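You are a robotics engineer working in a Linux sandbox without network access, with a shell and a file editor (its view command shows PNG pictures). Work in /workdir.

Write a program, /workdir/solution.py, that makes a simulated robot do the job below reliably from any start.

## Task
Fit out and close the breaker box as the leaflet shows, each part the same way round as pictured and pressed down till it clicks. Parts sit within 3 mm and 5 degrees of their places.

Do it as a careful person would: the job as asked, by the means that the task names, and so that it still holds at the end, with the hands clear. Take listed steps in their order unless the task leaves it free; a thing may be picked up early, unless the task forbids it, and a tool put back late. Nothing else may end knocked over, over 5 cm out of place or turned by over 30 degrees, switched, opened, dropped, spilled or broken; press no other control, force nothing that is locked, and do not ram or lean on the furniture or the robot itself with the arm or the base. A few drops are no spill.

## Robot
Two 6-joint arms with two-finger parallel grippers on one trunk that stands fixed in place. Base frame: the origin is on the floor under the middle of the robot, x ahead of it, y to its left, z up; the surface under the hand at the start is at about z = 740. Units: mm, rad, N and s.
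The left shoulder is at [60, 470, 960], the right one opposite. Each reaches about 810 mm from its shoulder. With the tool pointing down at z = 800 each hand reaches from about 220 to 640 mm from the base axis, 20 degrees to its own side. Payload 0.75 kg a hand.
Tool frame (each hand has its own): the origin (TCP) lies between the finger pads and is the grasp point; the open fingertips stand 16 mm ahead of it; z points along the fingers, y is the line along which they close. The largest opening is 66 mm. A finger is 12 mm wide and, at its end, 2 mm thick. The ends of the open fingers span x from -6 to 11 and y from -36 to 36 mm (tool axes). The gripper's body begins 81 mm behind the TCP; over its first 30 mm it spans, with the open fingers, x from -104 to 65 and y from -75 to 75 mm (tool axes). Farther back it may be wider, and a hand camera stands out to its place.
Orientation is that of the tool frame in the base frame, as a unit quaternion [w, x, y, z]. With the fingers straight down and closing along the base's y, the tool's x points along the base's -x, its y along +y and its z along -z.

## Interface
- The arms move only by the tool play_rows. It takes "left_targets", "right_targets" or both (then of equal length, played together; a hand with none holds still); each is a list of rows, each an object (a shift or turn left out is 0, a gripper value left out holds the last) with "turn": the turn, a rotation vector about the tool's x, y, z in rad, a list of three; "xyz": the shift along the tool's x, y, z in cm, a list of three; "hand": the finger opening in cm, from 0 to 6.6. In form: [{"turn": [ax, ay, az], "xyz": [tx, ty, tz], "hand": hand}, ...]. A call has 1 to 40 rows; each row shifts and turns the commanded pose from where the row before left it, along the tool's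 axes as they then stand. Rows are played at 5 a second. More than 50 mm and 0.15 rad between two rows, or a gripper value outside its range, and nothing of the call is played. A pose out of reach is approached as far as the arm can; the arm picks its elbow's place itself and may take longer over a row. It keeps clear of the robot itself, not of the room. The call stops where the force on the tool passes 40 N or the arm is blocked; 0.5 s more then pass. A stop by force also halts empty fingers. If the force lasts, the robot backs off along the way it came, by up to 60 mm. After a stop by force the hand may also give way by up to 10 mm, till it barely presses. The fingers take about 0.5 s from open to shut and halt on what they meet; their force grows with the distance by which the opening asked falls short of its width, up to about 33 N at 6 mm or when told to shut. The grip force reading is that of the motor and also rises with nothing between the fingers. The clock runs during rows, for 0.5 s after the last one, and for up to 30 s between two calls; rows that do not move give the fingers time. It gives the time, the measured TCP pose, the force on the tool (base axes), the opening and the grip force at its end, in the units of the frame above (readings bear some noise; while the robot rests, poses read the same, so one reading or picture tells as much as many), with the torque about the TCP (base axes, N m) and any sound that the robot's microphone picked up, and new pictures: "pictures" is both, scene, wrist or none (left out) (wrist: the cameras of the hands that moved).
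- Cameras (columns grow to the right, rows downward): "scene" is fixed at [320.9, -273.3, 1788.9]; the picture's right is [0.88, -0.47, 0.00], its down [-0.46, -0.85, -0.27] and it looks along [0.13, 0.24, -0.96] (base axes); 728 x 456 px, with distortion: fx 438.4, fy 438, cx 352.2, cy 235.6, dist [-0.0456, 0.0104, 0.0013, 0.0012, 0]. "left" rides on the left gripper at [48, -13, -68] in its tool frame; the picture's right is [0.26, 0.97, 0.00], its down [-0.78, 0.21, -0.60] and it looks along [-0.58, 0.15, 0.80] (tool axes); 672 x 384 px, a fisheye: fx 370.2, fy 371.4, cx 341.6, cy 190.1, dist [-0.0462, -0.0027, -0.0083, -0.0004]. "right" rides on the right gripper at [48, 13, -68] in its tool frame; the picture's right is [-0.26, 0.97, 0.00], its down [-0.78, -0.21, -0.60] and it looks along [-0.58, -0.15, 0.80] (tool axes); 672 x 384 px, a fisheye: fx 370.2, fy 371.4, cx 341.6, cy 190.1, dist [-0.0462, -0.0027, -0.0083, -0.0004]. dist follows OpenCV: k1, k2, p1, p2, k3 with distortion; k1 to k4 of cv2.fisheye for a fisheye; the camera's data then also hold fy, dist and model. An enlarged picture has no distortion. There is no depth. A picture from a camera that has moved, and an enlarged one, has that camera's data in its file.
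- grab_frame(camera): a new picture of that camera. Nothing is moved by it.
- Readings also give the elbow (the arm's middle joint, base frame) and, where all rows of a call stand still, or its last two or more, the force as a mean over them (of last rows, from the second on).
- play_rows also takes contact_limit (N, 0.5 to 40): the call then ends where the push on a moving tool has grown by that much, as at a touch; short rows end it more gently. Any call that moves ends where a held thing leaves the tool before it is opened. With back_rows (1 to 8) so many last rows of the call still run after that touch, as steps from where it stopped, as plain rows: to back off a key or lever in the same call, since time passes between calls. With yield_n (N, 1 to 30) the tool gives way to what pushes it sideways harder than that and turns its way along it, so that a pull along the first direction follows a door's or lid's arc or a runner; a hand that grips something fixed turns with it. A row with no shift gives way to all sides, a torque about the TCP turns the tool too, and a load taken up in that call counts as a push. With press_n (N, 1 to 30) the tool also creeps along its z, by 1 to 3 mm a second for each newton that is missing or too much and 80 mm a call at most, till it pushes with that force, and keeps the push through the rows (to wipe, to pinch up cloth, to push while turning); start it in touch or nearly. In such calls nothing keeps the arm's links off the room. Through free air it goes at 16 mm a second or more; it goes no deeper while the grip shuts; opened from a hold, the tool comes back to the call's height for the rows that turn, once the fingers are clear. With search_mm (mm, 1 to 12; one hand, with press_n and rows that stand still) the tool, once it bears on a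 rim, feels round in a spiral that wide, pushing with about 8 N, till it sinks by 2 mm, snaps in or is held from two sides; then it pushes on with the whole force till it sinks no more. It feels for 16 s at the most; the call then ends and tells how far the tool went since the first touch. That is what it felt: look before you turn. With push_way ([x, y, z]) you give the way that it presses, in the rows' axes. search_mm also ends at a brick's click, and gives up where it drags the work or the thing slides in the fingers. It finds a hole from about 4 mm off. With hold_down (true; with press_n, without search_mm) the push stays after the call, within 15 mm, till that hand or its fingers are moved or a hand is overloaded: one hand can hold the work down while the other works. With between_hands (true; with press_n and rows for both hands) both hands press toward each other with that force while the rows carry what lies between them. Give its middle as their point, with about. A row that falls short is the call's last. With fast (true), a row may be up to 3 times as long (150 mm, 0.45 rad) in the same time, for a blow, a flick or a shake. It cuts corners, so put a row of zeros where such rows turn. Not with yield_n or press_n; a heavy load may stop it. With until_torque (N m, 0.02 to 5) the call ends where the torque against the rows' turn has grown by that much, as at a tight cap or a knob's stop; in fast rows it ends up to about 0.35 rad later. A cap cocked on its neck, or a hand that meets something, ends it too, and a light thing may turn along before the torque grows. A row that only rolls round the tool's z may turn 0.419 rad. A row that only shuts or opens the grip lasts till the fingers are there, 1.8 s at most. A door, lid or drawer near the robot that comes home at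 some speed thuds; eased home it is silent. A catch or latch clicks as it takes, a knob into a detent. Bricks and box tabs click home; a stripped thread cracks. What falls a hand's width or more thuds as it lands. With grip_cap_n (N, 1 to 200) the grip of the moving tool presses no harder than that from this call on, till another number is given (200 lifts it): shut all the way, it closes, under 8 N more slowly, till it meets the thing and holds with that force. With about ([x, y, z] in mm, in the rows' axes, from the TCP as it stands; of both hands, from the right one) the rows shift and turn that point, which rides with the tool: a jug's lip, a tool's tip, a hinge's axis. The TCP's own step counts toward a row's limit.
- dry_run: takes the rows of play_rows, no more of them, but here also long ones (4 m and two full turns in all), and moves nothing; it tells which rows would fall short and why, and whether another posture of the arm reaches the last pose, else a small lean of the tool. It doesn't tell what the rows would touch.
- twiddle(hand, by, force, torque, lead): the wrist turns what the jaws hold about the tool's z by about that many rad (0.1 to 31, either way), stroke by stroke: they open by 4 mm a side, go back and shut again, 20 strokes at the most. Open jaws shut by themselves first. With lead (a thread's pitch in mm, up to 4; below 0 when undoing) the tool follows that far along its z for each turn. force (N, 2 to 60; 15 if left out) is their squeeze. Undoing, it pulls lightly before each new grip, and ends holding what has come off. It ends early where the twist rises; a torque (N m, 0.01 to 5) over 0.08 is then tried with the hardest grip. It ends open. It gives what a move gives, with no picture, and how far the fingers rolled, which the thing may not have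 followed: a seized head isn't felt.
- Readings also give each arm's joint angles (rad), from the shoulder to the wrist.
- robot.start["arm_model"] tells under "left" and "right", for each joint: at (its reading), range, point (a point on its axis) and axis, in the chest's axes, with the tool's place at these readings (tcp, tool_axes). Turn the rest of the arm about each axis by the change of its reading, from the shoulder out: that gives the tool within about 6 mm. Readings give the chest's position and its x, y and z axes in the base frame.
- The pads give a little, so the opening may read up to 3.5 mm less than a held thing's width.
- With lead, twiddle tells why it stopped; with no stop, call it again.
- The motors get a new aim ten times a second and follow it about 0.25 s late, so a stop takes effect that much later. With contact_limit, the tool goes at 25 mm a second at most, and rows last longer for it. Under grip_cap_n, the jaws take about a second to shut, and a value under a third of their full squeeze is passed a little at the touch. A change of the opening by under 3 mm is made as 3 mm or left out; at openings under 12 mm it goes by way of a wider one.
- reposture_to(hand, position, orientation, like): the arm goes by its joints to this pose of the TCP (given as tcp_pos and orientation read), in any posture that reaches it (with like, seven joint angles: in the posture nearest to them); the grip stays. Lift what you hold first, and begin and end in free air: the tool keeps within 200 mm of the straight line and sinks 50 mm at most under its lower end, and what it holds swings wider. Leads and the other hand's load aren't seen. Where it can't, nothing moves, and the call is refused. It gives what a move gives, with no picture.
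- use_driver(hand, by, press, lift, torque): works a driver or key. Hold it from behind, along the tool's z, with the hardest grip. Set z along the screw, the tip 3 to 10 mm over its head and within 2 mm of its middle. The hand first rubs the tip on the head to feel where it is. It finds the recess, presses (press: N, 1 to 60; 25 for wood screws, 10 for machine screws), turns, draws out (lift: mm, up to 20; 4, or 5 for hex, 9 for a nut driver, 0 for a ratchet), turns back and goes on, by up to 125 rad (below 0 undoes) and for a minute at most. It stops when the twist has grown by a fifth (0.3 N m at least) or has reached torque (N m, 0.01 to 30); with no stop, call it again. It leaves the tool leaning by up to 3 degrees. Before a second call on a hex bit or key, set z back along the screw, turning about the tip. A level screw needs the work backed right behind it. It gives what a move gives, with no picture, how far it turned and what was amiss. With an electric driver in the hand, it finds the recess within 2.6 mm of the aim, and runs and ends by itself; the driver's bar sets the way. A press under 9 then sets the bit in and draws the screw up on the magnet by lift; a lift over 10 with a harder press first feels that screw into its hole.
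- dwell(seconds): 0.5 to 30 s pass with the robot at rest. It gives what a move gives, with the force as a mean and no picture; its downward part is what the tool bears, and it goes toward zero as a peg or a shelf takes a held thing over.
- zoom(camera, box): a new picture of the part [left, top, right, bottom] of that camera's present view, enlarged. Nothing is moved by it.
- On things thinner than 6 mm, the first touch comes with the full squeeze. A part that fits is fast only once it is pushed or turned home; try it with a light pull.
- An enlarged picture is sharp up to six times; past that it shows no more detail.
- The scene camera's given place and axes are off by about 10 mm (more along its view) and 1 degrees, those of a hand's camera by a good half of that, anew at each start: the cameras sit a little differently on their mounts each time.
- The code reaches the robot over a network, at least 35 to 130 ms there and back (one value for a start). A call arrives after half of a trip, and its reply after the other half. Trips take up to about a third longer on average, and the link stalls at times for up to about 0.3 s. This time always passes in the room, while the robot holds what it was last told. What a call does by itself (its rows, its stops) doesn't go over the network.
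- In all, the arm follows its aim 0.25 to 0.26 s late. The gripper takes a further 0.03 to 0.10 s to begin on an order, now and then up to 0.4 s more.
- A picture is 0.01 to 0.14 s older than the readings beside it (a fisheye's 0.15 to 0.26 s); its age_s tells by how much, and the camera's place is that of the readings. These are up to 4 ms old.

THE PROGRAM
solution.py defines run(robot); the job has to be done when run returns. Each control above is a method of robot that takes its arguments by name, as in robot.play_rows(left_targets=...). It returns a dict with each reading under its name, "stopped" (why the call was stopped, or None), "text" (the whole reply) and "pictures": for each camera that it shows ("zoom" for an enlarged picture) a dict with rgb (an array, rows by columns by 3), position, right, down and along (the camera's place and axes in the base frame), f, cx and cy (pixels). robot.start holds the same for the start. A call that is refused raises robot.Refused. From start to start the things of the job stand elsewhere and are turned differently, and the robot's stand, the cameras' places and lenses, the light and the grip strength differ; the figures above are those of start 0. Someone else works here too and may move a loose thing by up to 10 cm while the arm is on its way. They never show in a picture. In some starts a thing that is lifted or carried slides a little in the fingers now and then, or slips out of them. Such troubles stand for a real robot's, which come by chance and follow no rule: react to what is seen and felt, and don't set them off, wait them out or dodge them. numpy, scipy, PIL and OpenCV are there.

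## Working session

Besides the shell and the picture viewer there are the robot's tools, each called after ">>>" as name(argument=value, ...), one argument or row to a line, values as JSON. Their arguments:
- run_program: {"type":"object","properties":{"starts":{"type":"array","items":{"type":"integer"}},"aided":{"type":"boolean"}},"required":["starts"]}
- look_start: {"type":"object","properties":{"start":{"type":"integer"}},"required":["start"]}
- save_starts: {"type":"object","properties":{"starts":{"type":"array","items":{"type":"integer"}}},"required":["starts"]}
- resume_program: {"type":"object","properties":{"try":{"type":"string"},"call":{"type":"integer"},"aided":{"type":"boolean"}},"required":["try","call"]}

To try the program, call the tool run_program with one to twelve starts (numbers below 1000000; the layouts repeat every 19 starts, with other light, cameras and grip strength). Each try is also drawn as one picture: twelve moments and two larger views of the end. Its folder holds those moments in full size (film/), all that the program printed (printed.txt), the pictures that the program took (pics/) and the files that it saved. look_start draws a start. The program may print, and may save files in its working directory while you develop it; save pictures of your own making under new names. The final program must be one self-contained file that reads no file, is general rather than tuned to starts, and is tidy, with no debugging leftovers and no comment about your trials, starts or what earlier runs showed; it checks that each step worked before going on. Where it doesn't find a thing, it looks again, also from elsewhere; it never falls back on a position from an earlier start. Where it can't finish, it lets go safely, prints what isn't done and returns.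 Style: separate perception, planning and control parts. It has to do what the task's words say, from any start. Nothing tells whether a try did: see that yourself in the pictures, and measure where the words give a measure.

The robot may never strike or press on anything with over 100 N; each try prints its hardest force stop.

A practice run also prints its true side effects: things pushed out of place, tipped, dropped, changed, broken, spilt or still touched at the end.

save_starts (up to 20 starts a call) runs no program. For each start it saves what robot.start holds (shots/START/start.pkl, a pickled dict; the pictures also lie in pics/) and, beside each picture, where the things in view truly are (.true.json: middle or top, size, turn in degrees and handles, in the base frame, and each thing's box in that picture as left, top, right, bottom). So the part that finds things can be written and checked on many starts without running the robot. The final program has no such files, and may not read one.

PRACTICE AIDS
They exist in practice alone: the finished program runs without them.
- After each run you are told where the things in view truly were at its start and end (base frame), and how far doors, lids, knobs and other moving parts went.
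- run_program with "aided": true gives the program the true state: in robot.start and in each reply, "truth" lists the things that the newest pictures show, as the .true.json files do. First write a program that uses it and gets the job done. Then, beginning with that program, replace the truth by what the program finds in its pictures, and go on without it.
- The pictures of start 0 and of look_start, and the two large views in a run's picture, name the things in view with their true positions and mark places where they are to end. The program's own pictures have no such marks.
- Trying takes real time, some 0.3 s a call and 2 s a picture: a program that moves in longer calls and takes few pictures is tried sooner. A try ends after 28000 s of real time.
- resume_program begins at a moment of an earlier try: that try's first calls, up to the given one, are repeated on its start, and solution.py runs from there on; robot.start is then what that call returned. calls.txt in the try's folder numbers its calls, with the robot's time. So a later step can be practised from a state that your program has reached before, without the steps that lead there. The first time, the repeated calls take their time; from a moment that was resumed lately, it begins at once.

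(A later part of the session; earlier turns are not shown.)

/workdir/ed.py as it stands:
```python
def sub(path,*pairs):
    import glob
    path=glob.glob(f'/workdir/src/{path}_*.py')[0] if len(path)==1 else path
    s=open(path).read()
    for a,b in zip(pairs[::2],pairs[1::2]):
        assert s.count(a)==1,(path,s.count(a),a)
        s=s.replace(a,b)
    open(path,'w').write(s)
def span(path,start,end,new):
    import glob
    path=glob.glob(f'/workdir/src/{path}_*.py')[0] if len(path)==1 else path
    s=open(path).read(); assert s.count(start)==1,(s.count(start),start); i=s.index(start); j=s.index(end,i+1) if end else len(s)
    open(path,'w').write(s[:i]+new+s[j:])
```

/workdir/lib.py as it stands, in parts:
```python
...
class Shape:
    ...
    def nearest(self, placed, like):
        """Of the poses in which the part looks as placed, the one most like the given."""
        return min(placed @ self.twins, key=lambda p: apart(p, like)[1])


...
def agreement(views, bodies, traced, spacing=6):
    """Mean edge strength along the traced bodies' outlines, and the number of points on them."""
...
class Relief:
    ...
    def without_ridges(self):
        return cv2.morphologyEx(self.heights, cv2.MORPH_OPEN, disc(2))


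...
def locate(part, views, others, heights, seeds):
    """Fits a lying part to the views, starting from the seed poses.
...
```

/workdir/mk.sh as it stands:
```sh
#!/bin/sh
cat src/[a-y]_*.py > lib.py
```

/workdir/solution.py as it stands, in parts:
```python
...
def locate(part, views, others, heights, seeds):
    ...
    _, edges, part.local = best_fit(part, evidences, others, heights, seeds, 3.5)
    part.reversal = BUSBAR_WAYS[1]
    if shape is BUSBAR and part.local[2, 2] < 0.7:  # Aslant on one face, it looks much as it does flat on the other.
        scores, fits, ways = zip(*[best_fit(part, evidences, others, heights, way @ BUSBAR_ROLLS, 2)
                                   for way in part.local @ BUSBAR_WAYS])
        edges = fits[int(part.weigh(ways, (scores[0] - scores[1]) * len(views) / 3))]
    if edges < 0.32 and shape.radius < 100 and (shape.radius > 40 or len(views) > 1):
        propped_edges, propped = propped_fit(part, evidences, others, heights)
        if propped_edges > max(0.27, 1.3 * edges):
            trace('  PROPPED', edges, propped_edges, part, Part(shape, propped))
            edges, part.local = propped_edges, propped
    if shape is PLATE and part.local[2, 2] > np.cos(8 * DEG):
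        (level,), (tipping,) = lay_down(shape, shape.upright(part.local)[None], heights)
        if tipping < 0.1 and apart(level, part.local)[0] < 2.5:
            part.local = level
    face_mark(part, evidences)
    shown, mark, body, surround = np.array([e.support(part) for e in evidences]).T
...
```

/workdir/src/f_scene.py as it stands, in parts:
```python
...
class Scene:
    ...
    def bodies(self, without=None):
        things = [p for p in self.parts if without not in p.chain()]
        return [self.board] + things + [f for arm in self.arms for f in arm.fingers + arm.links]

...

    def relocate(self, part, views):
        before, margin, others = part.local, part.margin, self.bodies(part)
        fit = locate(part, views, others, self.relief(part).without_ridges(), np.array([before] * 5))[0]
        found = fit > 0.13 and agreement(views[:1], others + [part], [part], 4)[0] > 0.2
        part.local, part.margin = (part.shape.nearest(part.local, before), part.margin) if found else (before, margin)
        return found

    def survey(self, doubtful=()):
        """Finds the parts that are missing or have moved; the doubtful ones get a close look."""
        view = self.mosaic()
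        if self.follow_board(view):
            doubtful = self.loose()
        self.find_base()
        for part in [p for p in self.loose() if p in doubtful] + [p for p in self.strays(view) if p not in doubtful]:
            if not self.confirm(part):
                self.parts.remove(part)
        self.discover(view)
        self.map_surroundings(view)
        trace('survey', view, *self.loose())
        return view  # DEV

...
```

```bash
cd /workdir && python3 - <<'E'
from ed import *
span('f','    def relocate(self, part, views):','    def survey(self','''    def relocate(self, part, views):
        """Fits a lying part anew; it may stand between the board's rails or on them.  Returns whether it is there."""
        before, margin, others, relief = part.local, part.margin, self.bodies(part), self.relief(part)
        for heights in (relief.without_ridges(), relief.heights):
            fit = locate(part, views, others, heights, np.array([before] * 5))[0]
            if fit > 0.13 and agreement(views[:1], others + [part], [part], 4)[0] > 0.2:
                part.local = part.shape.nearest(part.local, before)
                return True
            part.local, part.margin = before, margin
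        return False

''')
E
cat ed.py; sed -n '/def relocate/,/def map_surr/p' src/f_scene.py; ./mk.sh; grep -E "SETBACK|PROPPED|TURNED|absent" runs/061_start{286,287,288,289,290,291}/log.txt | sed -E 's/runs.061_start//; s/.log.txt//; s/ +/ /g' | cut -c1-190
```

```text
def sub(path,*pairs):
    import glob
    path=glob.glob(f'/workdir/src/{path}_*.py')[0] if len(path)==1 else path
    s=open(path).read()
    for a,b in zip(pairs[::2],pairs[1::2]):
        assert s.count(a)==1,(path,s.count(a),a)
        s=s.replace(a,b)
    open(path,'w').write(s)
def span(path,start,end,new):
    import glob
    path=glob.glob(f'/workdir/src/{path}_*.py')[0] if len(path)==1 else path
    s=open(path).read(); assert s.count(start)==1,(s.count(start),start); i=s.index(start); j=s.index(end,i+1) if end else len(s)
    open(path,'w').write(s[:i]+new+s[j:])
    def relocate(self, part, views):
        """Fits a lying part anew; it may stand between the board's rails or on them.  Returns whether it is there."""
        before, margin, others, relief = part.local, part.margin, self.bodies(part), self.relief(part)
        for heights in (relief.without_ridges(), relief.heights):
            fit = locate(part, views, others, heights, np.array([before] * 5))[0]
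            if fit > 0.13 and agreement(views[:1], others + [part], [part], 4)[0] > 0.2:
                part.local = part.shape.nearest(part.local, before)
                return True
            part.local, part.margin = before, margin
        return False

    def survey(self, doubtful=()):
        """Finds the parts that are missing or have moved; the doubtful ones get a close look."""
        view = self.mosaic()
        if self.follow_board(view):
            doubtful = self.loose()
        self.find_base()
        for part in [p for p in self.loose() if p in doubtful] + [p for p in self.strays(view) if p not in doubtful]:
            if not self.confirm(part):
                self.parts.remove(part)
        self.discover(view)
        self.map_surroundings(view)
        trace('survey', view, *self.loose())
        return view  # DEV

    def map_surroundings(self, view):
286:259 SETBACK the left arm was stopped: stopped in row 6 (left hand): the held thing left the tool; the commanded pose is now the measured one 
286:291 SETBACK HOOK upset 
286:312 PROPPED 0.10 0.30 <black b [-69. 329. 99.] t1/0 err [ -3.9 -50.6 64.2] dy-7> <black b [-75. 318. 108.] t7/0 err [ -9.9 -61.9 72.6] dy-0>
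286:313 PROPPED 0.11 0.29 <black b [-69. 378. 99.] t1/0 err [-3.9 -2. 64.2] dy1> <black b [-73. 363. 99.] t1/0 err [ -8.3 -16.5 64.4] dy-0>
286:318 PROPPED 0.10 0.27 <black b [-69. 329. 99.] t1/0 err [ -3.8 -50.8 64.2] dy-7> <black b [-71. 318. 79.] t5/0 err [ -6.4 -62.2 44.5] dy-3>
286:319 PROPPED 0.11 0.29 <black b [-69. 378. 99.] t1/0 err [-3.7 -2. 64.2] dy1> <black b [-73. 363. 100.] t1/0 err [ -8.4 -16.6 64.9] dy-0>
286:324 PROPPED 0.10 0.34 <black b [-69. 330. 99.] t1/0 err [ -4.2 -50.5 64.2] dy-7> <black b [-74. 317. 98.] t2/0 err [ -8.7 -63.1 63.1] dy-0>
286:331 PROPPED 0.11 0.29 <black b [-69. 378. 99.] t1/0 err [-3.7 -2. 64.2] dy1> <black b [-83. 363. 101.] t18/0 err [-18.2 -16.8 65.8] dy-5>
286:460 PROPPED 0.09 0.30 <black b [-69. 329. 99.] t1/126 err [-135.6 156.2 65.2]> <black b [-74. 315. 109.] t7/126 err [-141.1 141.6 75. ]>
286:470 PROPPED 0.08 0.33 <black b [-69. 329. 99.] t1/126 err [-136.2 156.5 65.2]> <black b [-74. 316. 101.] t2/126 err [-140.6 143.4 66.6]>
286:475 PROPPED 0.09 0.34 <black b [-69. 329. 99.] t2/126 err [-136.2 156.2 65.3]> <black b [-73. 317. 99.] t3/126 err [-139.8 143.8 64.6]>
286:601 SETBACK the black breaker had to be pushed free 
286:621 PROPPED 0.09 0.33 <black b [-70. 329. 99.] t1/122 err [-149.6 195.2 74.2]> <black b [-74. 316. 100.] t2/122 err [-154. 182.5 75.1]>
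286:867 SETBACK the right arm was stopped: stopped in row 6 (right hand): the held thing left the tool; the commanded pose is now the measured one 
287:186 SETBACK HOOK upset 
288:272 SETBACK HOOK upset 
288:450 absent <black b [-65. 230. 35.] t1/60 err [-0. 20.9 10.2]> v450
288:450 SETBACK the black breaker is not where it was 
288:506 absent <black b [-68. 203. 65.] t57/60 err [-3.1 -6.4 39.6]> v506
288:506 SETBACK the black breaker is not where it was 
288:533 absent <black b [-68. 202. 65.] t57/60 err [-3.1 -6.6 40.2]> v533
288:533 SETBACK the black breaker is not where it was 
288:597 PROPPED 0.20 0.32 <black b [-67. 215. 38.] t35/60 err [-1.8 5.9 12.6]> <black b [-68. 202. 69.] t56/60 err [-3.4 -7.4 44.1]>
288:625 PROPPED 0.13 0.27 <black b [-65. 211. 37.] t36/60 err [-0.3 2.2 12.4]> <black b [-66. 212. 35.] t44/60 err [-1. 3.4 10. ]>
288:635 PROPPED 0.16 0.29 <black b [-71. 181. 48.] t91/60 err [ -6.2 -27.9 22.5]> <black b [-71. 185. 46.] t90/60 err [ -6. -24. 21.3]>
288:650 PROPPED 0.13 0.29 <black b [-67. 158. 35.] t2/60 err [ -2.1 -51.3 10.4]> <black b [-68. 162. 44.] t11/60 err [ -3.4 -47.1 18.8]>
288:718 absent <black b [-68. 162. 44.] t11/60 err [ -3.4 -47.1 18.8]> v718
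288:718 SETBACK the black breaker is not where it was 
289:262 SETBACK HOOK upset 
289:306 SETBACK the fingers did not take hold as planned 
289:322 PROPPED 0.18 0.29 <orange [-75. 309. 68.] t75/61 err [-10.1 7.2 43.5]> <orange [-76. 318. 75.] t59/61 err [-11.2 16.5 51. ]>
289:328 PROPPED 0.18 0.33 <orange [-74. 172. 47.] t89/61 err [ -9.1 -129.7 23.1]> <orange [-74. 168. 48.] t104/61 err [ -9.3 -134.3 24.2]>
289:339 PROPPED 0.15 0.38 <black b [-73. 171. 47.] t87/53 err [ 4.9 -52.4 19.2]> <black b [-73. 167. 47.] t104/53 err [ 5.4 -55.8 18.9]>
289:340 PROPPED 0.13 0.31 <orange [-75. 307. 71.] t85/61 err [-10. 4.6 47.4]> <orange [-73. 314. 61.] t60/61 err [-8.2 12. 37.4]>
289:346 PROPPED 0.16 0.39 <orange [-73. 171. 47.] t88/61 err [ -7.8 -131.3 23.2]> <orange [-72. 165. 43.] t104/61 err [ -6.8 -136.7 18.9]>
289:368 PROPPED 0.16 0.31 <orange [-75. 308. 67.] t76/61 err [-9.7 6.3 43.3]> <orange [-75. 316. 68.] t60/61 err [-9.6 14.1 43.7]>
289:374 PROPPED 0.23 0.38 <orange [-74. 169. 47.] t92/61 err [ -9.2 -132.8 22.9]> <orange [-73. 168. 49.] t104/61 err [ -8. -134.1 24.6]>
289:385 PROPPED 0.18 0.39 <black b [-74. 172. 47.] t89/53 err [ 4. -50.9 19. ]> <black b [-72. 166. 44.] t104/53 err [ 5.8 -57. 16.4]>
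289:392 PROPPED 0.23 0.38 <orange [-74. 169. 47.] t92/61 err [ -9.2 -132.8 22.9]> <orange [-73. 167. 47.] t104/61 err [ -7.7 -134.6 23.5]>
289:403 PROPPED 0.20 0.37 <black b [-74. 170. 47.] t86/53 err [ 3.8 -52.5 19. ]> <black b [-73. 169. 50.] t104/53 err [ 4.7 -54.4 22.1]>
289:411 PROPPED 0.15 0.48 <orange [-64. 349. 12.] t86/61 err [ 0.6 47.3 -11.6]> <orange [-65. 355. 15.] t90/61 err [ 0. 53.3 -8.8]>
289:419 PROPPED 0.06 0.48 <black b [-68. 349. 9.] t90/53 err [ -2.9 97.9 -18.1]> <black b [-65. 356. 16.] t90/53 err [ 0. 104.6 -11.2]>
289:421 PROPPED 0.06 0.29 <orange [-49. 282. 12.] t85/61 err [ 16. -20.4 -11.7]> <orange [-64. 293. 21.] t87/61 err [ 0.6 -8.8 -2.6]>
289:472 PROPPED 0.13 0.32 <orange [-64. 160. 9.] t90/61 err [ 0.5 -142.1 -14.9]> <orange [-70. 162. 36.] t103/61 err [ -5.2 -140. 11.6]>
289:484 PROPPED 0.20 0.39 <orange [-64. 157. 9.] t90/61 err [ 0.6 -144.7 -14.7]> <orange [-68. 157. 24.] t103/61 err [ -3.2 -145.2 0.3]>
289:491 PROPPED 0.03 0.42 <black b [-109. 484. 89.] t90/53 err [-43.7 232.5 61.9]> <black b [-94. 501. 100.] t92/53 err [-28.6 250. 73.1]>
289:496 PROPPED 0.02 0.41 <black b [-109. 484. 89.] t90/53 err [-43.7 232.5 61.9]> <black b [-91. 501. 97.] t91/53 err [-25.6 249.5 70.4]>
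289:510 PROPPED 0.19 0.27 <orange [-63. 159. 10.] t92/61 err [ 1.5 -143.4 -14.4]> <orange [-67. 159. 23.] t93/61 err [ -1.7 -142.7 -1.2]>
289:513 PROPPED 0.10 0.28 <black b [-64. 284. 9.] t89/53 err [ 0.5 33. -18.1]> <black b [-63. 291. 9.] t89/53 err [ 2.5 39.9 -17.5]>
289:519 PROPPED 0.19 0.27 <orange [-63. 159. 10.] t92/61 err [ 1.5 -143.4 -14.4]> <orange [-67. 159. 23.] t93/61 err [ -1.7 -142.7 -1.2]>
289:621 absent <orange [-68. 157. 24.] t103/61 err [ -3.2 -145.2 0.3]> v621
289:621 SETBACK the orange breaker is not where it was 
289:637 PROPPED 0.20 0.31 <orange [-75. 310. 66.] t71/61 err [-9.8 7.8 42.2]> <orange [-74. 315. 63.] t60/61 err [-8.7 12.7 39.3]>
289:643 PROPPED 0.23 0.38 <orange [-74. 169. 47.] t92/61 err [ -9.2 -132.8 22.9]> <orange [-73. 168. 48.] t104/61 err [ -7.8 -134.4 23.8]>
289:645 PROPPED 0.15 0.32 <orange [-74. 307. 68.] t78/61 err [-9. 5.5 44. ]> <orange [-73. 314. 61.] t60/61 err [-8.2 11.8 36.9]>
289:651 PROPPED 0.23 0.38 <orange [-74. 169. 47.] t92/61 err [ -9.2 -132.8 22.9]> <orange [-73. 168. 49.] t104/61 err [ -8. -134. 24.7]>
289:663 PROPPED 0.20 0.31 <orange [-75. 310. 68.] t71/61 err [-10.1 8.5 43.6]> <orange [-73. 314. 62.] t60/61 err [-8.4 12.2 38. ]>
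289:669 PROPPED 0.19 0.37 <orange [-74. 172. 47.] t89/61 err [ -9. -129.7 22.9]> <orange [-73. 167. 47.] t104/61 err [ -7.7 -134.7 23.3]>
289:670 PROPPED 0.07 0.28 <orange [-105. 495. 89.] t90/61 err [-39.9 193.1 64.9]> <orange [-103. 494. 100.] t102/61 err [-38.5 192.2 75.8]>
289:671 PROPPED 0.20 0.31 <orange [-75. 310. 68.] t71/61 err [-10.1 8.5 43.6]> <orange [-73. 314. 62.] t60/61 err [-8.4 12.3 38.3]>
289:677 PROPPED 0.18 0.36 <orange [-74. 172. 47.] t90/61 err [ -9. -129.7 22.8]> <orange [-73. 169. 50.] t104/61 err [ -8.3 -133.5 25.9]>
289:684 PROPPED 0.11 0.29 <orange [-49. 280. 10.] t88/61 err [ 16. -22.3 -14.4]> <orange [-65. 293. 22.] t86/61 err [ 0.4 -9. -2.4]>
289:750 PROPPED 0.15 0.32 <orange [-63. 158. 9.] t91/61 err [ 1.5 -143.5 -15.1]> <orange [-70. 164. 36.] t107/61 err [ -4.6 -138. 12.4]>
289:816 absent <orange [-70. 164. 36.] t107/61 err [ -4.6 -138. 12.4]> v816
289:816 SETBACK the orange breaker is not where it was 
289:833 PROPPED 0.17 0.44 <orange [-60. 286. 9.] t89/61 err [ 5.4 -15.8 -15.1]> <orange [-65. 302. 24.] t62/61 err [-0.2 -0.4 0.2]>
289:857 PROPPED 0.08 0.28 <black b [-67. 268. 62.] t4/53 err [-2.5 17.2 35.3]> <black b [-70. 263. 51.] t47/53 err [-5.2 11.6 23.7]>
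289:888 absent <orange [-65. 302. 24.] t62/61 err [-0.2 -0.4 0.2]> v888
289:888 SETBACK the orange breaker is not where it was 
289:1011 PROPPED 0.06 0.27 <orange [ 222. -120. 204.] t93/61 err [ 286.7 -421.9 179.5]> <orange [ 233. -112. 230.] t51/61 err [ 297.5 -413.9 206. ]>
289:1058 absent <orange [-67. 326. 27.] t92/61 err [-2.4 24.3 2.7]> v1058
289:1058 SETBACK the orange breaker is not where it was 
289:1088 absent <orange [-68. 327. 27.] t91/61 err [-2.9 24.5 3.1]> v1088
289:1088 SETBACK the orange breaker is not where it was 
290:217 SETBACK HOOK upset 
290:239 PROPPED 0.05 0.34 <orange [-70. 229. 99.] t1/0 err [ 5.9 2.2 -1.8] dy-8> <orange [-75. 226. 102.] t1/0 err [ 0.7 -0.7 1. ] dy0>
291:200 SETBACK HOOK upset 
291:221 absent <orange [-65. 280. 35.] t0/70 err [ 0.1 23. 13.2]> v221
291:221 SETBACK the orange breaker is not where it was 
291:243 PROPPED 0.22 0.32 <orange [-64. 285. 9.] t89/70 err [ 0.7 28.3 -13. ]> <orange [-67. 287. 17.] t108/70 err [-1.7 30.1 -5.4]>
291:251 absent <orange [-67. 287. 17.] t108/70 err [-1.7 30.1 -5.4]> v251
291:251 SETBACK the orange breaker is not where it was 
291:272 PROPPED 0.22 0.36 <orange [-65. 288. 10.] t93/70 err [ 0.3 30.6 -12.2]> <orange [-66. 287. 14.] t109/70 err [-1.2 30.3 -7.8]>
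291:275 PROPPED 0.10 0.33 <orange [-64. 136. 9.] t90/70 err [ 1. -120.9 -12.6]> <orange [-85. 138. 75.] t103/70 err [ -20. -118.7 52.6]>
291:283 absent <orange [-66. 287. 14.] t109/70 err [-1.2 30.3 -7.8]> v283
291:283 SETBACK the orange breaker is not where it was 
291:299 PROPPED 0.25 0.44 <orange [-61. 261. 9.] t88/70 err [ 3.8 4.4 -12.8]> <orange [-65. 258. 22.] t69/70 err [-0.3 0.8 0.4]>
291:319 PROPPED 0.18 0.31 <orange [-66. 260. 31.] t54/70 err [-0.9 3.2 9.4]> <orange [-64. 257. 29.] t65/70 err [ 1.3 -0.4 6.8]>
291:324 absent <orange [-64. 257. 29.] t65/70 err [ 1.3 -0.4 6.8]> v324
291:324 SETBACK the orange breaker is not where it was 
291:347 PROPPED 0.21 0.41 <orange [-67. 260. 31.] t55/70 err [-2. 2.9 9. ]> <orange [-67. 255. 29.] t68/70 err [-2.1 -1.5 7.1]>
291:352 PROPPED 0.19 0.51 <orange [-66. 261. 30.] t53/70 err [-0.7 3.6 8.1]> <orange [-65. 258. 23.] t69/70 err [-0.2 0.6 0.8]>
```

```bash
cd /workdir && python3 - <<'E'
from ed import *
sub('e','if propped_edges > max(0.27, 1.3 * edges):','if propped_edges > 0.4:')
E
./mk.sh; python3 mkfinal.py; cp -r src bak/src062; cp solution.py bak/final062.py; wc -l solution.py; diff bak/final056.py solution.py
```

```text
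used once: ['run', '__len__', 'BORDER_REPLICATE', 'CC_STAT_AREA', '__dict__', 'INTER_LINEAR', 'MORPH_CLOSE'] long lines: 0 lines 2798
2798 solution.py
1074,1075c1074,1078
< def search(shape, evidences, heights, seeds, shift, flat_rounds=0, pivot=None):
<     """Lets each seed pose climb to a better score; returns the best few, the best first."""
---
> def search(shape, evidences, heights, seeds, shift, flat_rounds=0, pivot=None, propped=False):
>     """Lets each seed pose climb to a better score; returns the best few, the best first.
> 
>     The part rests on the relief unless it is propped, by something that the relief lacks.
>     """
1080c1083
<         steps = rng.normal(size=(len(poses), 6)) * [shift, shift, 0, 7 * DEG, 7 * DEG, 12 * DEG] * shrink
---
>         steps = rng.normal(size=(len(poses), 6)) * [shift, shift, shift * propped, 7 * DEG, 7 * DEG, 12 * DEG] * shrink
1084c1087,1088
<         poses, tipping = lay_down(shape, poses, heights)
---
>         lowered, tipping = lay_down(shape, poses, heights)
>         poses = shifted(lowered, (poses - lowered)[:, :3, 3].clip(0, 20 * propped))
1086c1090
<         scores -= 0.4 * tipping + 0.4 * shape.oddness(poses)
---
>         scores -= (0.1 if propped else 0.4) * (tipping + shape.oddness(poses))
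1182a1187,1198
> def propped_fit(part, evidences, others, heights):
>     """How well a part's edges fit if it leans or lies on something unknown, and its pose then."""
>     shape, views, flat, results = part.shape, [e.view for e in evidences], part.local, []
>     leans = [rot(angle * DEG * axis) for angle in (0, 15, 30) for axis in YAWS[:, 0]]
>     seeds = pose(part.middle + 8 * Z, leans) @ pose(-part.middle) @ flat
>     for part.local in unlike_poses(shape, search(shape, evidences, heights, seeds, 5, propped=True), 4):
>         refine(views, others + [part], [part], {part: (part.local, part.leeway(3, 5))}, (16, 12, 8, 5, 3, 2), spacing=4)
>         results.append((agreement(views, others + [part], [part], 4)[0], part.local))
>     part.local = flat
>     return max(results, key=lambda r: r[0])
> 
> 
1197a1214,1217
>     if edges < 0.32 and shape.radius < 100 and (shape.radius > 40 or len(views) > 1):
>         propped_edges, propped = propped_fit(part, evidences, others, heights)
>         if propped_edges > 0.4:
>             edges, part.local = propped_edges, propped
1397a1418,1422
>     def rename(self, part, shape):
>         """Corrects a part's kind; those that have passed for that kind so far are to be found anew."""
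>         self.parts = [p for p in self.parts if p not in self.loose(shape)]
>         part.shape, part.solids = shape, shape.solids
> 
1399,1403c1424,1432
<         before, margin, others = part.local, part.margin, self.bodies(part)
<         fit = locate(part, views, others, self.relief(part).without_ridges(), np.array([before] * 5))[0]
<         found = fit > 0.13 and agreement(views[:1], others + [part], [part], 4)[0] > 0.2
<         part.local, part.margin = (part.shape.nearest(part.local, before), part.margin) if found else (before, margin)
<         return found
---
>         """Fits a lying part anew; it may stand between the board's rails or on them.  Returns whether it is there."""
>         before, margin, others, relief = part.local, part.margin, self.bodies(part), self.relief(part)
>         for heights in (relief.without_ridges(), relief.heights):
>             fit = locate(part, views, others, heights, np.array([before] * 5))[0]
>             if fit > 0.13 and agreement(views[:1], others + [part], [part], 4)[0] > 0.2:
>                 part.local = part.shape.nearest(part.local, before)
>                 return True
>             part.local, part.margin = before, margin
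>         return False
1490a1520,1535
> def in_sight(scene, part, view):
>     """Whether a view shows enough of a held part to tell anything about it."""
>     bodies = scene.bodies(part) + [part]
>     in_hand = [body for body in bodies if body.parent is part.parent]
>     return len(view.outline(bodies, [part], 6)) >= 0.3 * len(view.outline(in_hand, [part], 6))
> 
> 
> def kind_by_lever(scene, part, view):
>     """The kind of a held part: the one that it was taken for, unless its lever plainly has another's colour."""
>     evidence = Evidence(view, scene.bodies(part), 5)
>     leads = {shape: evidence.support(Part(shape, part.world))[1] - (0.65 if shape.mark == DARK else 0.4)
>              for shape in LARGEST_FIRST if (shape.radius, shape.material) == (part.shape.radius, part.shape.material)}
>     leads[part.shape] = evidence.support(part)[1]
>     return max(leads, key=leads.get)
> 
> 
2240,2245c2285,2288
<         if arm.load:
<             if arm.opening < 3:
<                 raise Setback(f'the {arm.load.shape.name} slipped out')
<             refit_held(self.scene, arm.load, view)
<             if arm.load.shape is BUSBAR:
<                 check_way_round(self.scene, arm.load, view)
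---
>         if arm.load and arm.opening < 3:
>             raise Setback(f'the {arm.load.shape.name} slipped out')
>         if arm.load and in_sight(self.scene, arm.load, view):
>             self.inspect(arm.load, view)
2247a2291,2299
>     def inspect(self, part, view):
>         """Sees how a part sits in the fingers, and that it is the one that was meant."""
>         refit_held(self.scene, part, view)
>         if part.shape is BUSBAR:
>             check_way_round(self.scene, part, view)
>         elif (shape := kind_by_lever(self.scene, part, view)) is not part.shape:
>             self.scene.rename(part, shape)
>             raise Setback(f'the {shape.name} was taken by mistake')
> 
2410a2463,2470
>     def check_hold(self, arm, place):
>         """Sees that the load, as it now sits in the fingers, can still be brought to a place (a frame)."""
>         goal = place.world @ inv(arm.load.local)
>         turn = apart(arm.tool, goal)[1]
>         cramped = turn > 12 * DEG and np.isinf(Room(self.scene.relief()).costs(goal[None], arm.opening)).any()
>         if turn > 60 * DEG or cramped or np.isinf(posture_costs(arm, goal, 0.3)):
>             raise Setback(f'the {arm.load.shape.name} has turned in the fingers')
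> 
2416a2477
>             self.check_hold(arm, place)
2418,2419c2479
<             shift, turn = apart(before, goal)
<             if shift < 3 or turn > 60 * DEG:
---
>             if apart(before, goal)[0] < 3:
2421,2422d2480
<         if turn > 60 * DEG or not np.isfinite(posture_costs(arm, place.world @ inv(arm.load.local), 0.3)):
<             raise Setback(f'the {arm.load.shape.name} has turned in the fingers')
2459a2518,2520
>                 shift, turn = apart(arm.tool, goal)
>                 if shift > 15 or turn > 12 * DEG:
>                     return False
2478a2540
>             self.check_hold(arm, seat)
```

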